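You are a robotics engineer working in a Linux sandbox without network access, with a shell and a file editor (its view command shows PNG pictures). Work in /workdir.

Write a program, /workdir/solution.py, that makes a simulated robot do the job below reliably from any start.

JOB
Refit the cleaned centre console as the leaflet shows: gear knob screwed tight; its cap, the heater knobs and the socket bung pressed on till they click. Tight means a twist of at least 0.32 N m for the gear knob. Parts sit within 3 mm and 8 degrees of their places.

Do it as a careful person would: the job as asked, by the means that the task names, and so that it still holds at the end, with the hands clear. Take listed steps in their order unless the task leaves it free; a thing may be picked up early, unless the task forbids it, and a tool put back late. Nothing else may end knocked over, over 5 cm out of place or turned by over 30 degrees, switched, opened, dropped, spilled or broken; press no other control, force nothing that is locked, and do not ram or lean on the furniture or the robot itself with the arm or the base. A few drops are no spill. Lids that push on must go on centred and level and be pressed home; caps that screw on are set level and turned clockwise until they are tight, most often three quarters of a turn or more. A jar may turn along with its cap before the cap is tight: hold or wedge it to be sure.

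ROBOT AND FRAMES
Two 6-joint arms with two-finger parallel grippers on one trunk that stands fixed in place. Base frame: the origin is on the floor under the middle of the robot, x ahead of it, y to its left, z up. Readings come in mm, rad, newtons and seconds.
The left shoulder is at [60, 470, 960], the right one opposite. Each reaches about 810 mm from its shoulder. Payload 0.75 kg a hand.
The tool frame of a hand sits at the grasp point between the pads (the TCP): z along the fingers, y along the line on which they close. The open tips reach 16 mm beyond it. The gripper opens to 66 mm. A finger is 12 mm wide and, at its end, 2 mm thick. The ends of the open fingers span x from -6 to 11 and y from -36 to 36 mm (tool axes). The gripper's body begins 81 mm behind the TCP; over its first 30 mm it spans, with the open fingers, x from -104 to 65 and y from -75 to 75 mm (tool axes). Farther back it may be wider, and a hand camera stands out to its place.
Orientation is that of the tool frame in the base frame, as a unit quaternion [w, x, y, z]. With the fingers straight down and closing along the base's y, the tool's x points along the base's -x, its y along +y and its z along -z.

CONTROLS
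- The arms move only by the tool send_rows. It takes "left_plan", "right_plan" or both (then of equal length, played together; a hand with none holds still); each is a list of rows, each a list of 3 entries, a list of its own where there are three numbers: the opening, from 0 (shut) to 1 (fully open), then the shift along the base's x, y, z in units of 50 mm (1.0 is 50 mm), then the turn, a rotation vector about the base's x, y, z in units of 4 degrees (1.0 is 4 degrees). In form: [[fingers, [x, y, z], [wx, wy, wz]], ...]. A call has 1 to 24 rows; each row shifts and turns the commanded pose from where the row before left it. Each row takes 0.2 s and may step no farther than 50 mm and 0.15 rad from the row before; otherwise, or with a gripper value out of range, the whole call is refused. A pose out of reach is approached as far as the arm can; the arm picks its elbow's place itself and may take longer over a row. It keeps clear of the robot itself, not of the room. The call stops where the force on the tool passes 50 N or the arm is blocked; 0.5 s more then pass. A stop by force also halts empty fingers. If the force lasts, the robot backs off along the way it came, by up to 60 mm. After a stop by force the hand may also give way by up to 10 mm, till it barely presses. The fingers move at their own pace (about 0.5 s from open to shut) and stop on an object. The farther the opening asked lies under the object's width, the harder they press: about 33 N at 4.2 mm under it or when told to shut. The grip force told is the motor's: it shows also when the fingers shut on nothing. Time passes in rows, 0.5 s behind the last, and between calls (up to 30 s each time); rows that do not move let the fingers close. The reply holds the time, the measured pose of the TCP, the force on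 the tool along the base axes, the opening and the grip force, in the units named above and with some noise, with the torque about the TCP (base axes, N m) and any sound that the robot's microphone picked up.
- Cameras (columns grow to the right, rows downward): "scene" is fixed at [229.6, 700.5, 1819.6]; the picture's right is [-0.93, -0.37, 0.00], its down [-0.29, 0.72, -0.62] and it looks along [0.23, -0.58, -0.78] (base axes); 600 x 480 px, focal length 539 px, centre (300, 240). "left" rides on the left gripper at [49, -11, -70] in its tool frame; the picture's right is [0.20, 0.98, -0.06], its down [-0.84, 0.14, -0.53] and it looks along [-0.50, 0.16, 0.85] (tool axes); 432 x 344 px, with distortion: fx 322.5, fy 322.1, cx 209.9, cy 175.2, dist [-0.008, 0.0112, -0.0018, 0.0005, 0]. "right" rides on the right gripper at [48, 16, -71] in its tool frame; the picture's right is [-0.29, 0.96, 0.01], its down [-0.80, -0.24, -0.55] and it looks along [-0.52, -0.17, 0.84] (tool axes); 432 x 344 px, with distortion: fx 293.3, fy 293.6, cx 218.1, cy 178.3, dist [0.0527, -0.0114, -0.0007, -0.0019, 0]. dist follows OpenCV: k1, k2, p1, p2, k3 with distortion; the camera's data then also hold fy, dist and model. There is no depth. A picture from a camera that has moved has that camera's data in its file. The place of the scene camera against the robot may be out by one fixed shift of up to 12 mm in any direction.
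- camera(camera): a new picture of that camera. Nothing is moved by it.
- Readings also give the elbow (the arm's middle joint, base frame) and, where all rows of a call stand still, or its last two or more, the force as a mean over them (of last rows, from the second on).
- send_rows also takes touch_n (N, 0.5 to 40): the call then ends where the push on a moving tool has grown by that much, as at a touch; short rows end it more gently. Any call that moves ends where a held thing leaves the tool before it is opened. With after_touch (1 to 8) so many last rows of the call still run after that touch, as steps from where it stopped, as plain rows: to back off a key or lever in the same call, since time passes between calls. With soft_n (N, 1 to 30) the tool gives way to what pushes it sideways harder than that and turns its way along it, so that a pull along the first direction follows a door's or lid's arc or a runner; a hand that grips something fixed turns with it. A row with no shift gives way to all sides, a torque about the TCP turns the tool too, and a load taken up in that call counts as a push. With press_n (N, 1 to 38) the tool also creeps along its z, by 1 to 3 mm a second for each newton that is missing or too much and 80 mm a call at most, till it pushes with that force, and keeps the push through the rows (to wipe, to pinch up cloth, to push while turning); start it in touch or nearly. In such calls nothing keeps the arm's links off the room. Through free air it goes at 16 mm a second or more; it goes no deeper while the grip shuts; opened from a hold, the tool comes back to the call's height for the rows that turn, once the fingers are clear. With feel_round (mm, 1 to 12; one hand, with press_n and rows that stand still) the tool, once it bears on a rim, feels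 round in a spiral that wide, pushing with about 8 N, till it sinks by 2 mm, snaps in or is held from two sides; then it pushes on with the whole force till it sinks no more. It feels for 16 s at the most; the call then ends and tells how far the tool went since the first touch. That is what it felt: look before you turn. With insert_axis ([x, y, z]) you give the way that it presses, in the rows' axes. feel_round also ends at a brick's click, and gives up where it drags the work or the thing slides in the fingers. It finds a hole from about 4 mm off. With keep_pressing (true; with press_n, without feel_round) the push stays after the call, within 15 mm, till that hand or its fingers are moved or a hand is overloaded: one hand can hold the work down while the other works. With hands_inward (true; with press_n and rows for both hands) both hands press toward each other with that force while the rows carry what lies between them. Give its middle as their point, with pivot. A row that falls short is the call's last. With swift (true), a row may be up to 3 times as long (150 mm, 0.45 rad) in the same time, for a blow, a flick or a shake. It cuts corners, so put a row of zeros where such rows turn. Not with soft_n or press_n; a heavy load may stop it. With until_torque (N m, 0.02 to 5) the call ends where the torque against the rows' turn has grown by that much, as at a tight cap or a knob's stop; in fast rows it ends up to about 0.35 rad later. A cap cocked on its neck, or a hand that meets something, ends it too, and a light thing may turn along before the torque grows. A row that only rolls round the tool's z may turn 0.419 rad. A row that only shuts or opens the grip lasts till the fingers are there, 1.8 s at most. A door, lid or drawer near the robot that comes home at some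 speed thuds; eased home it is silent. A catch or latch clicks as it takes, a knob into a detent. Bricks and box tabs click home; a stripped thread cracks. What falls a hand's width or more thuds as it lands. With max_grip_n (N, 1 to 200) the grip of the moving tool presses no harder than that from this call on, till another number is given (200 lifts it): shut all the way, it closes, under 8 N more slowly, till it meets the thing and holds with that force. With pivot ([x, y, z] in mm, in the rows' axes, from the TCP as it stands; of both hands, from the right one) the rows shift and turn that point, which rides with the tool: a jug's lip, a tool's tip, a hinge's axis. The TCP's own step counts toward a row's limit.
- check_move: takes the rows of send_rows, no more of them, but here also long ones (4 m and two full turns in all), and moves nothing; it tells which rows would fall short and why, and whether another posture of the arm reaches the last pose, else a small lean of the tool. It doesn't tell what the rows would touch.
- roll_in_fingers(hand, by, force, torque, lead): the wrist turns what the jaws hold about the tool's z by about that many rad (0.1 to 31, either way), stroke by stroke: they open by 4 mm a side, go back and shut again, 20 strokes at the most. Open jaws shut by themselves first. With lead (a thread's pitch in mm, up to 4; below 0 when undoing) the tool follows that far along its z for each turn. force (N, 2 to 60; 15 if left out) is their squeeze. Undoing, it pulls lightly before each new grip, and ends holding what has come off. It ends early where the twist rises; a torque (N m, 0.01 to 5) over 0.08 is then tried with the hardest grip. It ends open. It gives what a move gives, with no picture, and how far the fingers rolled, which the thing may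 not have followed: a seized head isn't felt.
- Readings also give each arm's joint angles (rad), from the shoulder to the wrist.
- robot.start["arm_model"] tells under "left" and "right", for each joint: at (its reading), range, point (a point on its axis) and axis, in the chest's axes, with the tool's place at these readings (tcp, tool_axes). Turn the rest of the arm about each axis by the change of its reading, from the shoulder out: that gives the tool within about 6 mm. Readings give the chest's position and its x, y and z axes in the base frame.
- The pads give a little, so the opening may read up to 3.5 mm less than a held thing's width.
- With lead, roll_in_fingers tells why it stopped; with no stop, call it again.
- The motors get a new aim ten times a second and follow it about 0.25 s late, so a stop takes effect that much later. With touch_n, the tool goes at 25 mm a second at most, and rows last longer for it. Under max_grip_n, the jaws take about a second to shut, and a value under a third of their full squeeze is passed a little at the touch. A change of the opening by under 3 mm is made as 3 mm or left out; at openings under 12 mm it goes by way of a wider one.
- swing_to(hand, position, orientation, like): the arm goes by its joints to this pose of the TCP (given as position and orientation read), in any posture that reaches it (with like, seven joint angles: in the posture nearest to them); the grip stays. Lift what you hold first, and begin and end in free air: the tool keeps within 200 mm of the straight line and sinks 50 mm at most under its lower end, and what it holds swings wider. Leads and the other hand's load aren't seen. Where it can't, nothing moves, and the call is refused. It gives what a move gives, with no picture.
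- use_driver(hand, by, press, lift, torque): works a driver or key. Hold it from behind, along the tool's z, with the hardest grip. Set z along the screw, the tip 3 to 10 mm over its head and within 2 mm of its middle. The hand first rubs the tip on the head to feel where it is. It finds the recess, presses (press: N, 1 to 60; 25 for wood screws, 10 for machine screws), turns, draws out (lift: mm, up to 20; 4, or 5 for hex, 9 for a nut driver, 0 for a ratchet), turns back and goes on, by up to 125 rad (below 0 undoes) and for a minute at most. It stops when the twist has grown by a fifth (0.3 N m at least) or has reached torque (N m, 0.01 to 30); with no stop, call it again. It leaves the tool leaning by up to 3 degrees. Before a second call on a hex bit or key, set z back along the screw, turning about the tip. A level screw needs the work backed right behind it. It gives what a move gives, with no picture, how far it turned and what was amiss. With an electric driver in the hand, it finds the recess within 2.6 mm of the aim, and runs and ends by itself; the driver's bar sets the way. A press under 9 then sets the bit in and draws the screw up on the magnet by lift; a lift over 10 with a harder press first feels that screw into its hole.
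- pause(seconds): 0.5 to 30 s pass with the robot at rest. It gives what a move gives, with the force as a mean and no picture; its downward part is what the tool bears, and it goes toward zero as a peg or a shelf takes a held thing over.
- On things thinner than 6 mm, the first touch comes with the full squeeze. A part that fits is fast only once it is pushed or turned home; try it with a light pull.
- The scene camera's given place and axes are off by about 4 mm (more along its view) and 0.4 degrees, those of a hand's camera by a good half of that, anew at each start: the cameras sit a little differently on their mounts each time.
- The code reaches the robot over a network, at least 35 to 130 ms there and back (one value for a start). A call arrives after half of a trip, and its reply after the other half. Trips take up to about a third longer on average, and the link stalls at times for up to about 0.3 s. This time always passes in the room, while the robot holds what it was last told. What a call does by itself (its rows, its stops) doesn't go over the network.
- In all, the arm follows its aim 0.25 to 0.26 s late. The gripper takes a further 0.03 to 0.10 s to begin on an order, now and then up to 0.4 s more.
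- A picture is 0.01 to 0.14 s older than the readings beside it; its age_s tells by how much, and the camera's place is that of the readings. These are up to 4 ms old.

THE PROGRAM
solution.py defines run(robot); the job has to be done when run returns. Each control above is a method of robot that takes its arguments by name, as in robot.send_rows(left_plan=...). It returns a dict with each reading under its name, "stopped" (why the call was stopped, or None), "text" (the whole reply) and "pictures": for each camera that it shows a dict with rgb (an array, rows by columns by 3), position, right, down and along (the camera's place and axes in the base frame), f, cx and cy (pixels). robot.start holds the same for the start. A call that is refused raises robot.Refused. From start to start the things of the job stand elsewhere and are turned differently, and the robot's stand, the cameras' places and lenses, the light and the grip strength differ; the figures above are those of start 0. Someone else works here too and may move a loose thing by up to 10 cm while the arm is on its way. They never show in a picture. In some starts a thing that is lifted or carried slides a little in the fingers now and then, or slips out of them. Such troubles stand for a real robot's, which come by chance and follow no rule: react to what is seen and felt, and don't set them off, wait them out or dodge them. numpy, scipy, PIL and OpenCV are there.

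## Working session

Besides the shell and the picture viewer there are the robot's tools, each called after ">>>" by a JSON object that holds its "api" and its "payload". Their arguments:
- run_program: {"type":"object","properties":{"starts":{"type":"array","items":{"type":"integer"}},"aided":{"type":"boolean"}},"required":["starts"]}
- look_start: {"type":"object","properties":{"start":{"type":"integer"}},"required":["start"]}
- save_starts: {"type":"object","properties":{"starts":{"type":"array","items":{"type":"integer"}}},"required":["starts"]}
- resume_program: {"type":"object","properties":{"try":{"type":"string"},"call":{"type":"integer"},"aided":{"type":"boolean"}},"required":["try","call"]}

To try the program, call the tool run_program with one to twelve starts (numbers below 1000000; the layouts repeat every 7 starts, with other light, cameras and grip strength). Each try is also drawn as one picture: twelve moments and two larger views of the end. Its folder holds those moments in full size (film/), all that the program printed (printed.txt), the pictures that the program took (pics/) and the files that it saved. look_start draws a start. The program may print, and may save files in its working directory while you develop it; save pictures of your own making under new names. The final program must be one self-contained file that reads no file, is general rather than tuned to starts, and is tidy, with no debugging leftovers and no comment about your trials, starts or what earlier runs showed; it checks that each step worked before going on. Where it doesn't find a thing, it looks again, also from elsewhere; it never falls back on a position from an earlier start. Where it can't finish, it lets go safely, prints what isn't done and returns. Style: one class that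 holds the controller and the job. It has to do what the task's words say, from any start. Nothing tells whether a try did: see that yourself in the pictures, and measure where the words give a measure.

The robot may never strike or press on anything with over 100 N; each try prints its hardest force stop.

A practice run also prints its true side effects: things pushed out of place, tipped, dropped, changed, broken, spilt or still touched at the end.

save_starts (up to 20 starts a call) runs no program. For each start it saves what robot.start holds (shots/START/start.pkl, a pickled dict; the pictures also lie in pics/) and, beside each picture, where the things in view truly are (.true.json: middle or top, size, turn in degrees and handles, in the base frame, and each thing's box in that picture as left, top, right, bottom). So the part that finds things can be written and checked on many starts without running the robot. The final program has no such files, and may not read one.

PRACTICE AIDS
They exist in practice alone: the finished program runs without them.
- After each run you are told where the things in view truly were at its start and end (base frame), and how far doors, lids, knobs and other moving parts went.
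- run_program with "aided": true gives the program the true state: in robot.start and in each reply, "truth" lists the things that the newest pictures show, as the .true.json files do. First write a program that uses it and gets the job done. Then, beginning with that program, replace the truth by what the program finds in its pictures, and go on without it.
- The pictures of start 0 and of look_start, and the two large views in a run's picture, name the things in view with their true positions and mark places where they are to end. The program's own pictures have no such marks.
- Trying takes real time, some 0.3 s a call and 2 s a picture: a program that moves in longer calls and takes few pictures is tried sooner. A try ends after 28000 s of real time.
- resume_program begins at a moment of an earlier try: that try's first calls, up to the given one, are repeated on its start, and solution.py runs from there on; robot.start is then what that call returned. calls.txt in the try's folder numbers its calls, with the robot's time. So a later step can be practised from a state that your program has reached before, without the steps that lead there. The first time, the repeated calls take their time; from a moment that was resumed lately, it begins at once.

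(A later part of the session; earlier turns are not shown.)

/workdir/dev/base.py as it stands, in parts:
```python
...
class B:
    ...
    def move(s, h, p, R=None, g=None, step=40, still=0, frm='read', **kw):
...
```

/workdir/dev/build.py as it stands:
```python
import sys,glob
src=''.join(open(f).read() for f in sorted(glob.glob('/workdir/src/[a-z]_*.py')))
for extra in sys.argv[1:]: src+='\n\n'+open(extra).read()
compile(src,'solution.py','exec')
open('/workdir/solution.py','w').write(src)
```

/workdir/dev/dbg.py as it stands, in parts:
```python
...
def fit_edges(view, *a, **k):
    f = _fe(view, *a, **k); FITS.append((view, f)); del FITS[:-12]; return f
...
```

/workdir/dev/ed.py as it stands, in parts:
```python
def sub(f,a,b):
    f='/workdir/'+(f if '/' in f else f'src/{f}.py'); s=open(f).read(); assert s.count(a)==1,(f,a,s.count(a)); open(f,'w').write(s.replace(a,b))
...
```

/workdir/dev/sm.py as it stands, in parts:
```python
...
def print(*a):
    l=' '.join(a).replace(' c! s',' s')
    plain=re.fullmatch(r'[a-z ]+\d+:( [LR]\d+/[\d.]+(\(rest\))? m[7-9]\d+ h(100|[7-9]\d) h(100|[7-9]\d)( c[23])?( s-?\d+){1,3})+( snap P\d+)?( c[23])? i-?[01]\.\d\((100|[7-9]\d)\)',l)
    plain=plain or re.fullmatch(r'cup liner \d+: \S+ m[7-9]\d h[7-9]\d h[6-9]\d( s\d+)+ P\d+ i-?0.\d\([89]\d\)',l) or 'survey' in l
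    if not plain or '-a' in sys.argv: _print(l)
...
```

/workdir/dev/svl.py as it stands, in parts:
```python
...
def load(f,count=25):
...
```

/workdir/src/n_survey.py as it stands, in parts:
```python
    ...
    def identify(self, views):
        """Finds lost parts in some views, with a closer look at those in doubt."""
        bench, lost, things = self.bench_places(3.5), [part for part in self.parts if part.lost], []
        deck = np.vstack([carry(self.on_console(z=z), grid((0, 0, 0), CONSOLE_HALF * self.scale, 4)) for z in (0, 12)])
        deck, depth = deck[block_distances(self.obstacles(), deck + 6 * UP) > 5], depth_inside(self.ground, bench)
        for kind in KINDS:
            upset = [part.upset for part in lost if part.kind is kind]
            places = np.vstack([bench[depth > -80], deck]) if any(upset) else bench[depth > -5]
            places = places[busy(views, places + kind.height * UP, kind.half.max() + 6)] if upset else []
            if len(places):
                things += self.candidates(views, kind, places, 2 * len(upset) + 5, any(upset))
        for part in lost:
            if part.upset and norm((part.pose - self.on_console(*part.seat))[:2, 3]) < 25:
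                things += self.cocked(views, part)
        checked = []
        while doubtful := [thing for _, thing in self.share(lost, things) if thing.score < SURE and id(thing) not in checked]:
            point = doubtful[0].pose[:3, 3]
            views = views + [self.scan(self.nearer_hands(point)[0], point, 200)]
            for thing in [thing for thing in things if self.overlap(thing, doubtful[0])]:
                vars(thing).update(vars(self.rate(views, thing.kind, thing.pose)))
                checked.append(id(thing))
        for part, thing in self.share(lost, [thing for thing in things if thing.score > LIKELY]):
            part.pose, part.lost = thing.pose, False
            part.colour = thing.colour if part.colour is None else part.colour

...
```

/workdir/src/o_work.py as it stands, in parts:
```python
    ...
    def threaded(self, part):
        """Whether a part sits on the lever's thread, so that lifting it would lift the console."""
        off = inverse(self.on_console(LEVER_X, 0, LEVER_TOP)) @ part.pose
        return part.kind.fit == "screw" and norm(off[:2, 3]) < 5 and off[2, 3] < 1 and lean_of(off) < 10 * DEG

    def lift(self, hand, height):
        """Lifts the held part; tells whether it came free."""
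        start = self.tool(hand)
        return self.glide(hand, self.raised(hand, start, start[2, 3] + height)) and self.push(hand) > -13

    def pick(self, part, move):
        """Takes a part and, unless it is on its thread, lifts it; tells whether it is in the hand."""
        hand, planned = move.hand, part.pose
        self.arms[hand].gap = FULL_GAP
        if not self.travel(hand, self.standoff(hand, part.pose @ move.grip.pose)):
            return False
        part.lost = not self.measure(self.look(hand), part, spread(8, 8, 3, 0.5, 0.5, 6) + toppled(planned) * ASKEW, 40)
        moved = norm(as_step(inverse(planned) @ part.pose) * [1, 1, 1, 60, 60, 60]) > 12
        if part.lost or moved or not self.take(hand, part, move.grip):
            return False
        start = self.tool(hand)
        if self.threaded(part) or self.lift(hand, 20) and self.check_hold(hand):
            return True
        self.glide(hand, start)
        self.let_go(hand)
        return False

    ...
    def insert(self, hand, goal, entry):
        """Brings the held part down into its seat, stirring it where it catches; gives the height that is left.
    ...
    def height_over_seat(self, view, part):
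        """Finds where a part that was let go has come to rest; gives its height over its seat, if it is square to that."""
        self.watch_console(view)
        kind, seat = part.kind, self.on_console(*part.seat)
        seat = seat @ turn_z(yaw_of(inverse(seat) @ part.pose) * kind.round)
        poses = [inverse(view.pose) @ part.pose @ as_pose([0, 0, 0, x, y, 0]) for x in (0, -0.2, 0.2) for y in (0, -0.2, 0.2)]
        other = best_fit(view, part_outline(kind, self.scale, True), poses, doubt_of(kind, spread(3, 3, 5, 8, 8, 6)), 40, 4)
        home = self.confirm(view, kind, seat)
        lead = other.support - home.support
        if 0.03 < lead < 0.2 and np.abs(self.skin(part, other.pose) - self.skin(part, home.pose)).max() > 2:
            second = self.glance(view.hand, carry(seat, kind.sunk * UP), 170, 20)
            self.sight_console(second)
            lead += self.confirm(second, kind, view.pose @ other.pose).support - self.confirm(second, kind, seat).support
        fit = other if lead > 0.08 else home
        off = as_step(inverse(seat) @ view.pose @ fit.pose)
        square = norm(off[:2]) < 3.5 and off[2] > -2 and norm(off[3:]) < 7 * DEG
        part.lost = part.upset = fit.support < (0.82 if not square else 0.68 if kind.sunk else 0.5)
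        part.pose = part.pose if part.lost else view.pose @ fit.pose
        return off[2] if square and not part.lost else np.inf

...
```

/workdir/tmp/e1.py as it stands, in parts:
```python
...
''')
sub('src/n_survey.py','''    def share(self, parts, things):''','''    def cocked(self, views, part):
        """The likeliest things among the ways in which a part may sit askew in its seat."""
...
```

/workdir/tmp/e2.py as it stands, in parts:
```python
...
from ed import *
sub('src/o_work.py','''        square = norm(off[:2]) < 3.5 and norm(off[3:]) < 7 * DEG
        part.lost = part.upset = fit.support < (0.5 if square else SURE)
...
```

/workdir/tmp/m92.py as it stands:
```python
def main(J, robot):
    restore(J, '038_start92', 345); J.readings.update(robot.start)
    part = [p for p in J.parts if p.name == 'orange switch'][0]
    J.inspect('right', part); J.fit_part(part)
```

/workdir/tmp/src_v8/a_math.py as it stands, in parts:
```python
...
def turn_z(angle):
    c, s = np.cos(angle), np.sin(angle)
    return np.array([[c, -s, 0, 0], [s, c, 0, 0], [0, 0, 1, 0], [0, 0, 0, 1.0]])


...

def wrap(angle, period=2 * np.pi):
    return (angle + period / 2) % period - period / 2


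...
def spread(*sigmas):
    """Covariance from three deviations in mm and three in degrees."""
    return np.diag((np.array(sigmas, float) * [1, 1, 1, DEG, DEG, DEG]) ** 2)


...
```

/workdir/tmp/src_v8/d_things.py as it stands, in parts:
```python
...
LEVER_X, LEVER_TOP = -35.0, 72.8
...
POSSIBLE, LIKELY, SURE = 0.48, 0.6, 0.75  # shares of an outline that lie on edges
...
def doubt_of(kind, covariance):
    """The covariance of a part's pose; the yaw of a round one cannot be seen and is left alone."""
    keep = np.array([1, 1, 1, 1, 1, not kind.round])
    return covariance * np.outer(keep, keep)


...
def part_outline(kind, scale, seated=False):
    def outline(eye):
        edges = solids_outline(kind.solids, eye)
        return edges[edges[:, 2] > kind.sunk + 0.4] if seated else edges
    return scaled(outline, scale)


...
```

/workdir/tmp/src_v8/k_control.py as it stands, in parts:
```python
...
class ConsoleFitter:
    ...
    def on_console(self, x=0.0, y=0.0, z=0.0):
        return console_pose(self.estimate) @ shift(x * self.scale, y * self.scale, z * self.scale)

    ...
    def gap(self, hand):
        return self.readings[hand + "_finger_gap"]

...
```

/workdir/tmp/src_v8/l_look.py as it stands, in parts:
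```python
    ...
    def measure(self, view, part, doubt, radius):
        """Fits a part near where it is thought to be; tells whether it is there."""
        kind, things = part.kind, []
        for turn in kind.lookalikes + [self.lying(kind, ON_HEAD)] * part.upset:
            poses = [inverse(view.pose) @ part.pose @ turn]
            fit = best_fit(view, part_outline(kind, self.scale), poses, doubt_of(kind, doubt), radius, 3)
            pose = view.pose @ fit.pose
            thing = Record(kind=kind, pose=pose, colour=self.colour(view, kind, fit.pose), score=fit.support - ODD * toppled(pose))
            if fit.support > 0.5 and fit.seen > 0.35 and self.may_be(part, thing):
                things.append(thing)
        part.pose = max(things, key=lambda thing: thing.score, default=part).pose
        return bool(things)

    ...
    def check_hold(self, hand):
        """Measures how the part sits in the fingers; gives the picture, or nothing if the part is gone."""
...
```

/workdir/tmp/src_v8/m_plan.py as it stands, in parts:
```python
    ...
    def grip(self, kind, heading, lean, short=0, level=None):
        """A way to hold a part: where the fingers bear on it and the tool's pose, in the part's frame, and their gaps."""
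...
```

```bash
cd /workdir && grep -n 'wrap(' src/*.py dev/*.py | cut -c1-160; cat > tmp/e3.py <<'E'
import sys; sys.path.insert(0,'dev')
from ed import *
sub('src/o_work.py','''        part.lost = part.upset = fit.support < (0.82 if not square else 0.68 if kind.sunk else 0.5)
''','''        if not square:
            fit = fit_edges(view, part_outline(kind, self.scale), fit.pose, doubt_of(kind, spread(1, 1, 1, 2, 2, 2)))
        part.lost = part.upset = fit.support < (0.8 if not square else 0.68 if kind.sunk else 0.5)
''')
sub('src/n_survey.py','''            part.pose, part.lost = thing.pose, False
''','''            part.pose, part.lost = nearer_twin(thing.pose, part.pose), False
''')
sub('src/l_look.py','''        part.pose = max(things, key=lambda thing: thing.score, default=part).pose
''','''        best = max(things, key=lambda thing: thing.score, default=part).pose
        part.pose = nearer_twin(best, part.pose + 0.3 * self.on_console())
''')
sub('src/a_math.py','''def wrap(angle, period=2 * np.pi):
    return (angle + period / 2) % period - period / 2
''','''def nearer_twin(pose, likely):
    """Of a pose and the same turned half round, which look alike, the one whose axes are nearer to the likely ones."""
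    return max(pose, pose @ turn_z(np.pi), key=lambda twin: (twin * likely)[:3, :3].sum())
''')
E
python tmp/e3.py; python dev/build.py dev/dbg.py tmp/m92.py
cat > tmp/a96.py <<'E'
import pickle,os,numpy as np
from multiprocessing import Pool
def go(f):
    try: log=pickle.load(open(f'runs/{f}/log.pkl','rb'))
    except Exception: return
    T={}
    for k,kw,r in log:
        for t in r.get('truth',[]): T[t['name']]=t
    if not T: return
    c=T['centre console']['yaw']
    return f,[(n,t['yaw']-c) for n,t in T.items() if ('switch' in n or n in('coin holder','gear gaiter')) and abs(t['yaw']-c)>60]
with Pool(8) as P: print([r for r in P.map(go,sorted(f for f in os.listdir('runs') if '027'<=f[:3]<='038')) if r and r[1]])
E
python tmp/a96.py
```

```text
src/a_math.py:92:def wrap(angle, period=2 * np.pi):
dev/x4.py:5:    def head(): z = J.tool(h)[:3, 1]; return wrap(np.arctan2(z[1], z[0]) - np.pi / 2 - b) / DEG
[('033_start54', [('red switch', 114.0)]), ('033_start55', [('green switch', 139.0)])]
```

>>> {"api": "resume_program", "payload": {"try": "038_start92", "call": 345, "aided": true}}

```text
start 92: the program ran to its end; ended at 587 s after 101 calls; force stops 0; side effects: none; picture: runs/041_start92/film.png
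truly, at the start (base frame, mm): centre console middle [504.0, -127.0, 789.0], turned -76.0 degrees; red switch middle [351.0, 226.0, 743.0], turned -100.0 degrees; blue switch middle [277.0, 12.0, 743.0], turned -88.0 degrees; yellow switch middle [360.0, 342.0, 743.0], turned -91.0 degrees; orange switch middle [253.0, 59.0, 743.0], turned -126.0 degrees; green switch middle [316.0, 84.0, 743.0], turned -124.0 degrees; white switch middle [307.0, 281.0, 743.0], turned -97.0 degrees; cup liner middle [373.0, -375.0, 754.0], turned -84.0 degrees; cup liner middle [423.0, -473.0, 754.0], turned -51.0 degrees; coin holder middle [608.0, -531.0, 744.0], turned -64.0 degrees; gear gaiter middle [548.0, -406.0, 757.0], turned -70.0 degrees; gaiter collar middle [599.0, 325.0, 735.0], turned -51.0 degrees; gear knob middle [723.0, -258.0, 753.0], turned -103.0 degrees; knob cap middle [722.0, -393.0, 738.0], turned -93.0 degrees; heater knob middle [429.0, 133.0, 740.0], turned -87.0 degrees; heater knob middle [446.0, 207.0, 740.0], turned -114.0 degrees
truly, at the end (base frame, mm): centre console middle [506.0, -130.0, 789.0], turned -77.0 degrees; red switch middle [440.0, -33.0, 774.0], turned -77.0 degrees; blue switch middle [481.0, -23.0, 774.0], turned -77.0 degrees; yellow switch middle [521.0, -14.0, 774.0], turned -77.0 degrees; orange switch middle [476.0, -180.0, 774.0], turned -76.0 degrees; green switch middle [516.0, -171.0, 774.0], turned -77.0 degrees; white switch middle [556.0, -161.0, 774.0], turned -77.0 degrees; cup liner middle [373.0, -375.0, 754.0], turned -84.0 degrees; cup liner middle [423.0, -473.0, 754.0], turned -51.0 degrees; coin holder middle [608.0, -531.0, 744.0], turned -64.0 degrees; gear gaiter middle [548.0, -406.0, 757.0],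 turned -70.0 degrees; gaiter collar middle [599.0, 325.0, 735.0], turned -51.0 degrees; gear knob middle [723.0, -258.0, 753.0], turned -103.0 degrees; heater knob middle [429.0, 133.0, 740.0], turned -87.0 degrees; heater knob middle [446.0, 207.0, 740.0], turned -114.0 degrees; socket bung middle [510.0, 122.0, 745.0], turned -72.0 degrees
real 85s
```

```bash
cd /workdir; cut -c1-220 runs/041_start92/trace.txt
```

```text
    console 1 True [-2.8 -0.5  0.1] sup 0.92 n 245 SLID
    console 5 True [-0. -0.  0.] sup 0.88 n 349 
    console 9 True [-0.1 -0.1  0. ] sup 0.82 n 270 
    inspect 9 inf [-5.6  0.2  4.3] lean 2 0.95 0.56 0.56 0.58 0.75 0.88 seen 1.00 TRUE-est [ 1.  -5.5  0.3] tilt 49
PART orange switch 9 clock 496.3
  route 9 right lean 0 cost 1.1 entry 13.7 [ 480.3 -170.3  760.7] 0.1s
    measure 11 True [-0.3  0.5  0.1  0.  -0.  -0.3] 0.57 0.66 0.65 0.58 0.61 0.58 seen 1.00 TRUE-est [ 0.6 -5.9  0.2] tilt 49
    creep 18 True 6 -0.5 [-0.4 -0.4  0. ]
    hold 21 True [-3.2 -0.2 -3.8 -0.   5.2  0.1] 0.38 0.40 0.52 0.61 0.46 0.47 seen 0.62 gap 24.6/20.6 TRUE-est [ 4.  -1.   5.5] tilt 23
    hold 24 True [ 2.7 -0.   4.6 -0.2 -4.2  6.9] 0.66 0.58 0.56 0.60 0.59 0.65 seen 0.79 gap 24.6/20.6 TRUE-est [-0.  -1.4  1.1] tilt 22
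    console 24 True [ 0.2 -0.1  0. ] sup 0.89 n 146 
    creep 34 True 9 -1.0 [-0.2  0.4  0. ]
    sink 38 4 left 13.7 [0.8 0.9] [ 1.  1. 15.]
    sink 40 1 left 9.7 [0.  0.5] [-2. -1. 13.]
    insert 41 left 9.3
    hold 43 True [ -3.1   1.1 -21.4  -1.3 -11.6  -0.2] 0.60 0.61 0.53 0.51 0.69 0.41 seen 0.82 gap 24.4/20.6 TRUE-est [ 2.2 -1.6 22. ] tilt 20
    console 43 True [ 0.1 -0.1  0. ] sup 0.90 n 125 
    creep 48 True 4 0.4 [-0.2 -0.6  0. ]
    sink 54 6 left -3.8 [ 0.3 -0.4] [-2. -2.  5.]
    insert 54 left -3.8
    console 58 True [-0.   0.1  0. ] sup 0.93 n 262 
    console 62 True [0.  0.1 0. ] sup 0.90 n 354 
    console 66 True [-0.  -0.1  0. ] sup 0.77 n 242 
    inspect 66 inf [ 0.5  0.3 -3.8] lean 0 0.71 0.44 0.44 0.41 0.43 0.64 seen 1.00 TRUE-est [-0.6  0.8 14.4] tilt 25
  SEARCH 66 [ 480.7 -170.6  756.7]
    cand 1 switch 6108 0.77@[ 554 -146  795]/105 0.74@[ 477 -154  783]/85 0.74@[ 529 -153  796]/72
  found 68 [ 485.4 -171.4  772.8] tilt 25 TRUE-est [-0.4 -0.5 -0.5] tilt 25
  route 68 right lean 0 cost 1.2 entry 13.7 [ 480.2 -170.2  760.5] 0.1s
    measure 70 True [-0.1 -0.1  1.1 -0.  -0.1  0.1] 0.55 0.52 0.53 0.52 0.50 0.56 seen 1.00 TRUE-est [ 0.1 -0.7 -1.4] tilt 25
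    creep 77 True 6 -0.9 [ 0.5 -0.1  0.2]
    hold 80 True [ 0.  -0.1  0.1 -0.1  0.2  0.1] 0.76 0.86 0.86 seen 0.59 gap 20.9/20.6 TRUE-est [ 0.5 -2.  -1.2] tilt 25
    hold 83 True [-0.   0.  -0.1 -0.   0.2  0. ] 0.69 0.76 0.70 seen 0.59 gap 20.9/20.6 TRUE-est [ 0.7 -0.9 -1.1] tilt 4
    console 83 True [ 0.1 -0.  -0. ] sup 0.87 n 132 
    creep 88 True 4 -0.6 [-0.1 -0.5  0. ]
    sink 95 7 left 1.1 [0.3 0.7] [ 1. -1. 14.]
    insert 95 left 1.1
    console 101 True [-0.  0.  0.] sup 0.92 n 249 
    inspect 101 -0.3 [-0.2  0.2 -0.3] lean 0 0.86 0.96 0.95 0.96 0.96 0.73 seen 1.00 TRUE-est [ 0.8 -0.9 -0.1] tilt 0
```

```bash
cd /workdir && cat > tmp/a97.py <<'E'
import re,glob,collections,numpy as np
A=collections.defaultdict(list); H=collections.defaultdict(list)
for f in sorted(glob.glob('runs/03[14568]_*/trace.txt')):
    for l in open(f):
        if l.startswith('PART'): name=l.split(' clock')[0][5:].rsplit(' ',1)[0]; name='switch' if 'switch' in name else name
        m=re.match(r'\s+hold (\d+) True .*gap (\S+)/(\S+)',l)
        if m: A[name].append((round(float(m[2])-float(m[3]),1),f[5:-10],m[1]))
for k,v in A.items(): v.sort(); print(k,len(v),np.percentile([e[0] for e in v],[1,50,99]).round(1),v[:2],v[-3:])
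E
python tmp/a97.py
```

```text
switch 1101 [-0.3 -0.1  0.2] [(-0.4, '034_start60', '265'), (-0.4, '034_start60', '268')] [(4.7, '038_start92', '363'), (4.7, '038_start92', '366'), (4.7, '038_start92', '380')]
socket bung 146 [0.1 0.4 0.6] [(0.1, '036_start88', '377'), (0.1, '036_start88', '381')] [(0.6, '038_start91', '480'), (0.6, '038_start91', '483'), (1.8, '031_start47', '513')]
heater knob 247 [-1.4 -0.5  0.1] [(-1.6, '036_start80', '588'), (-1.5, '031_start44', '453')] [(0.1, '034_start69', '502'), (0.1, '035_start69', '483'), (0.1, '035_start69', '486')]
cup liner 236 [-4.9  0.6  4.2] [(-5.3, '036_start86', '513'), (-4.9, '036_start86', '516')] [(4.5, '034_start69', '652'), (4.5, '034_start69', '655'), (4.7, '034_start69', '604')]
coin holder 114 [-0.8 -0.4 -0.1] [(-0.8, '034_start65', '613'), (-0.8, '034_start65', '616')] [(-0.1, '038_start91', '679'), (-0.1, '038_start91', '682'), (0.2, '036_start86', '592')]
gaiter 116 [-0.5 -0.2  0.1] [(-0.5, '034_start69', '802'), (-0.5, '034_start69', '805')] [(0.1, '038_start97', '654'), (0.1, '038_start97', '657'), (0.4, '031_start41', '746')]
collar 139 [-1.  -0.7  0. ] [(-1.0, '034_start58', '703'), (-1.0, '034_start58', '724')] [(0.0, '035_start62', '767'), (0.0, '035_start62', '770'), (0.5, '031_start45', '880')]
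gear knob 117 [-1.9 -0.6 -0.1] [(-2.5, '034_start67', '831'), (-1.9, '036_start87', '974')] [(-0.1, '038_start104', '762'), (-0.1, '038_start104', '765'), (0.0, '035_start76', '779')]
knob cap 120 [-1.  -0.7 -0.5] [(-1.0, '034_start61', '1130'), (-1.0, '034_start61', '1133')] [(-0.5, '038_start104', '1125'), (-0.5, '038_start95', '1269'), (-0.5, '038_start95', '1273')]
```

```bash
cd /workdir && cat > tmp/e4.py <<'E'
import sys; sys.path.insert(0,'dev')
from ed import *
sub('src/o_work.py','''        if not square:
            fit = fit_edges(view, part_outline(kind, self.scale), fit.pose, doubt_of(kind, spread(1, 1, 1, 2, 2, 2)))
        part.lost = part.upset = fit.support < (0.8 if not square else 0.68 if kind.sunk else 0.5)
''','''        if square:
            part.lost = part.upset = fit.support < (0.68 if kind.sunk else 0.5)
        else:
            part.lost = part.upset = fit.support < SURE or part.seat[0] != LEVER_X
''')
sub('src/o_work.py','''        if self.threaded(part) or self.lift(hand, 20) and self.check_hold(hand):
            return True
''','''        if self.gap(hand) > move.grip.held + 2.5 and not part.kind.hollow:
            part.lost = part.upset = True
        elif self.threaded(part) or self.lift(hand, 20) and self.check_hold(hand):
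            return True
''')
E
python tmp/e4.py; python dev/build.py dev/dbg.py tmp/m92.py
```

```text
(no output)
```

>>> {"api": "resume_program", "payload": {"try": "038_start92", "call": 345, "aided": true}}

```text
start 92: the program ran to its end; ended at 625 s after 109 calls; force stops 0; side effects: none; picture: runs/042_start92/film.png
truly, at the start (base frame, mm): centre console middle [504.0, -127.0, 789.0], turned -76.0 degrees; red switch middle [351.0, 226.0, 743.0], turned -100.0 degrees; blue switch middle [277.0, 12.0, 743.0], turned -88.0 degrees; yellow switch middle [360.0, 342.0, 743.0], turned -91.0 degrees; orange switch middle [253.0, 59.0, 743.0], turned -126.0 degrees; green switch middle [316.0, 84.0, 743.0], turned -124.0 degrees; white switch middle [307.0, 281.0, 743.0], turned -97.0 degrees; cup liner middle [373.0, -375.0, 754.0], turned -84.0 degrees; cup liner middle [423.0, -473.0, 754.0], turned -51.0 degrees; coin holder middle [608.0, -531.0, 744.0], turned -64.0 degrees; gear gaiter middle [548.0, -406.0, 757.0], turned -70.0 degrees; gaiter collar middle [599.0, 325.0, 735.0], turned -51.0 degrees; gear knob middle [723.0, -258.0, 753.0], turned -103.0 degrees; knob cap middle [722.0, -393.0, 738.0], turned -93.0 degrees; heater knob middle [429.0, 133.0, 740.0], turned -87.0 degrees; heater knob middle [446.0, 207.0, 740.0], turned -114.0 degrees
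truly, at the end (base frame, mm): centre console middle [506.0, -131.0, 789.0], turned -77.0 degrees; red switch middle [440.0, -33.0, 774.0], turned -77.0 degrees; blue switch middle [481.0, -23.0, 774.0], turned -77.0 degrees; yellow switch middle [521.0, -14.0, 774.0], turned -77.0 degrees; orange switch middle [476.0, -180.0, 774.0], turned -77.0 degrees; green switch middle [516.0, -171.0, 774.0], turned -77.0 degrees; white switch middle [556.0, -161.0, 774.0], turned -77.0 degrees; cup liner middle [373.0, -375.0, 754.0], turned -84.0 degrees; cup liner middle [423.0, -473.0, 754.0], turned -51.0 degrees; coin holder middle [608.0, -531.0, 744.0], turned -64.0 degrees; gear gaiter middle [548.0, -406.0, 757.0], turned -70.0 degrees; gaiter collar middle [599.0, 325.0, 735.0], turned -51.0 degrees; gear knob middle [723.0, -258.0, 753.0], turned -103.0 degrees; heater knob middle [429.0, 133.0, 740.0], turned -87.0 degrees; heater knob middle [446.0, 207.0, 740.0], turned -114.0 degrees; socket bung middle [510.0, 122.0, 745.0], turned -72.0 degrees
real 95s
```

```bash
cd /workdir; cut -c1-200 runs/042_start92/trace.txt; python dev/build.py dev/dbg.py
```

```text
    console 1 True [-2.7 -0.5  0.1] sup 0.92 n 246 SLID
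    console 5 True [-0. -0.  0.] sup 0.88 n 354 
    console 9 True [-0.  -0.1  0. ] sup 0.81 n 264 
    inspect 9 inf [-2.6 -0.2  0.3] lean 1 0.97 0.97 0.52 0.55 0.56 0.72 seen 1.00 TRUE-est [ 0.8 -2.1  4.3] tilt 49
PART orange switch 9 clock 496.2
  SEARCH 9 [ 479.5 -167.9  761.1]
    cand 1 switch 6040 0.78@[ 473 -149  785]/82 0.74@[ 530 -152  795]/74 0.72@[ 480 -180  786]/80
  found 11 [ 481.2 -177.9  773.4] tilt 47 TRUE-est [ 1.1 -1.1 -4.1] tilt 49
  route 11 right lean -42 cost 1.3 entry 0.0 [ 310.  -180.   730.3] 0.6s
    measure 14 True [-1.2  2.2 -3.1  5.4 -1.9 -1.1] 0.85 0.76 0.53 0.63 0.69 0.52 seen 1.00 TRUE-est [-0.1 -0.2 -0.7] tilt 49
    creep 21 False 6 4.2 [-0.3  1.5 -0.2]
  route 23 right lean 48 cost 3.3 entry 0.0 [270.    0.  730.3] 0.6s
    measure 26 True [ 6.4 -2.6  2.7 -3.3 -3.3 -0.3] 0.85 0.62 0.72 0.64 0.70 0.52 seen 1.00 TRUE-est [ 1.5  2.2 -6.6] tilt 49
    creep 35 True 8 -2.6 [0.8 0.  0. ]
    creep 40 False 4 3.6 [ 0.5  0.6 -0. ]
  route 42 right lean -42 cost 1.0 entry 0.0 [ 310.  -180.   730.3] 0.7s
    measure 45 True [-6.6  3.4 -2.3  4.9  3.1 -0.4] 0.68 0.69 0.72 0.67 0.72 0.49 seen 1.00 TRUE-est [-0.5 -0.2 -0.5] tilt 49
    creep 52 True 6 2.9 [ 0.4 -0.   0.1]
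    hold 55 True [-0.4  0.   0.2 -0.   0.1  0. ] 0.86 0.87 0.86 seen 0.58 gap 25.6/24.5 TRUE-est [-0.1 -0.4 -0.5] tilt 49
    hold 59 True [-0.1  0.1  0.1 -0.  -0.1  0. ] 0.86 0.88 0.87 seen 0.59 gap 25.6/24.5 TRUE-est [ 1.8 -2.3 -0.2] tilt 6
    creep 64 True 4 -1.0 [-0.4  0.5  0. ]
    sink 67 3 left 0.3 [-0.4  0.4] [ -7. -11.  16.]
    insert 67 left 0.3
  route 75 right lean 0 cost 1.5 entry 13.7 [ 480.3 -170.3  760.7] 0.1s
    measure 78 True [-1.  -4.4 -0.7  0.1  0.1  3.6] 0.70 0.51 0.48 0.45 0.49 0.46 seen 1.00 TRUE-est [ 1.1 -2.1 -0.3] tilt 0
    creep 85 True 6 0.4 [ 0.3 -0.5  0. ]
    hold 88 True [-0.5 -0.1 -0.1  0.   0.1 -0. ] 0.99 0.99 0.99 seen 0.59 gap 20.4/20.6 TRUE-est [ 0.1 -2.1  0.2] tilt 0
    hold 92 True [-0.   0.1 -0.1  0.   0.  -0. ] 0.74 0.72 0.62 seen 0.59 gap 20.4/20.6 TRUE-est [ 0.6 -0.5 -0.4] tilt 0
    console 92 True [ 0.  -0.1 -0. ] sup 0.87 n 131 
    creep 96 True 3 -0.1 [-0.3  0.1  0. ]
    sink 103 7 left -0.3 [0.5 0.7] [-1. -1. 16.]
    insert 103 left -0.3
    console 109 True [-0.1  0.2  0. ] sup 0.93 n 251 
    inspect 109 -0.3 [-0.4 -0.1 -0.3] lean 0 0.97 0.97 0.97 0.96 0.96 0.72 seen 1.00 TRUE-est [ 1.   0.  -0.1] tilt 0
```

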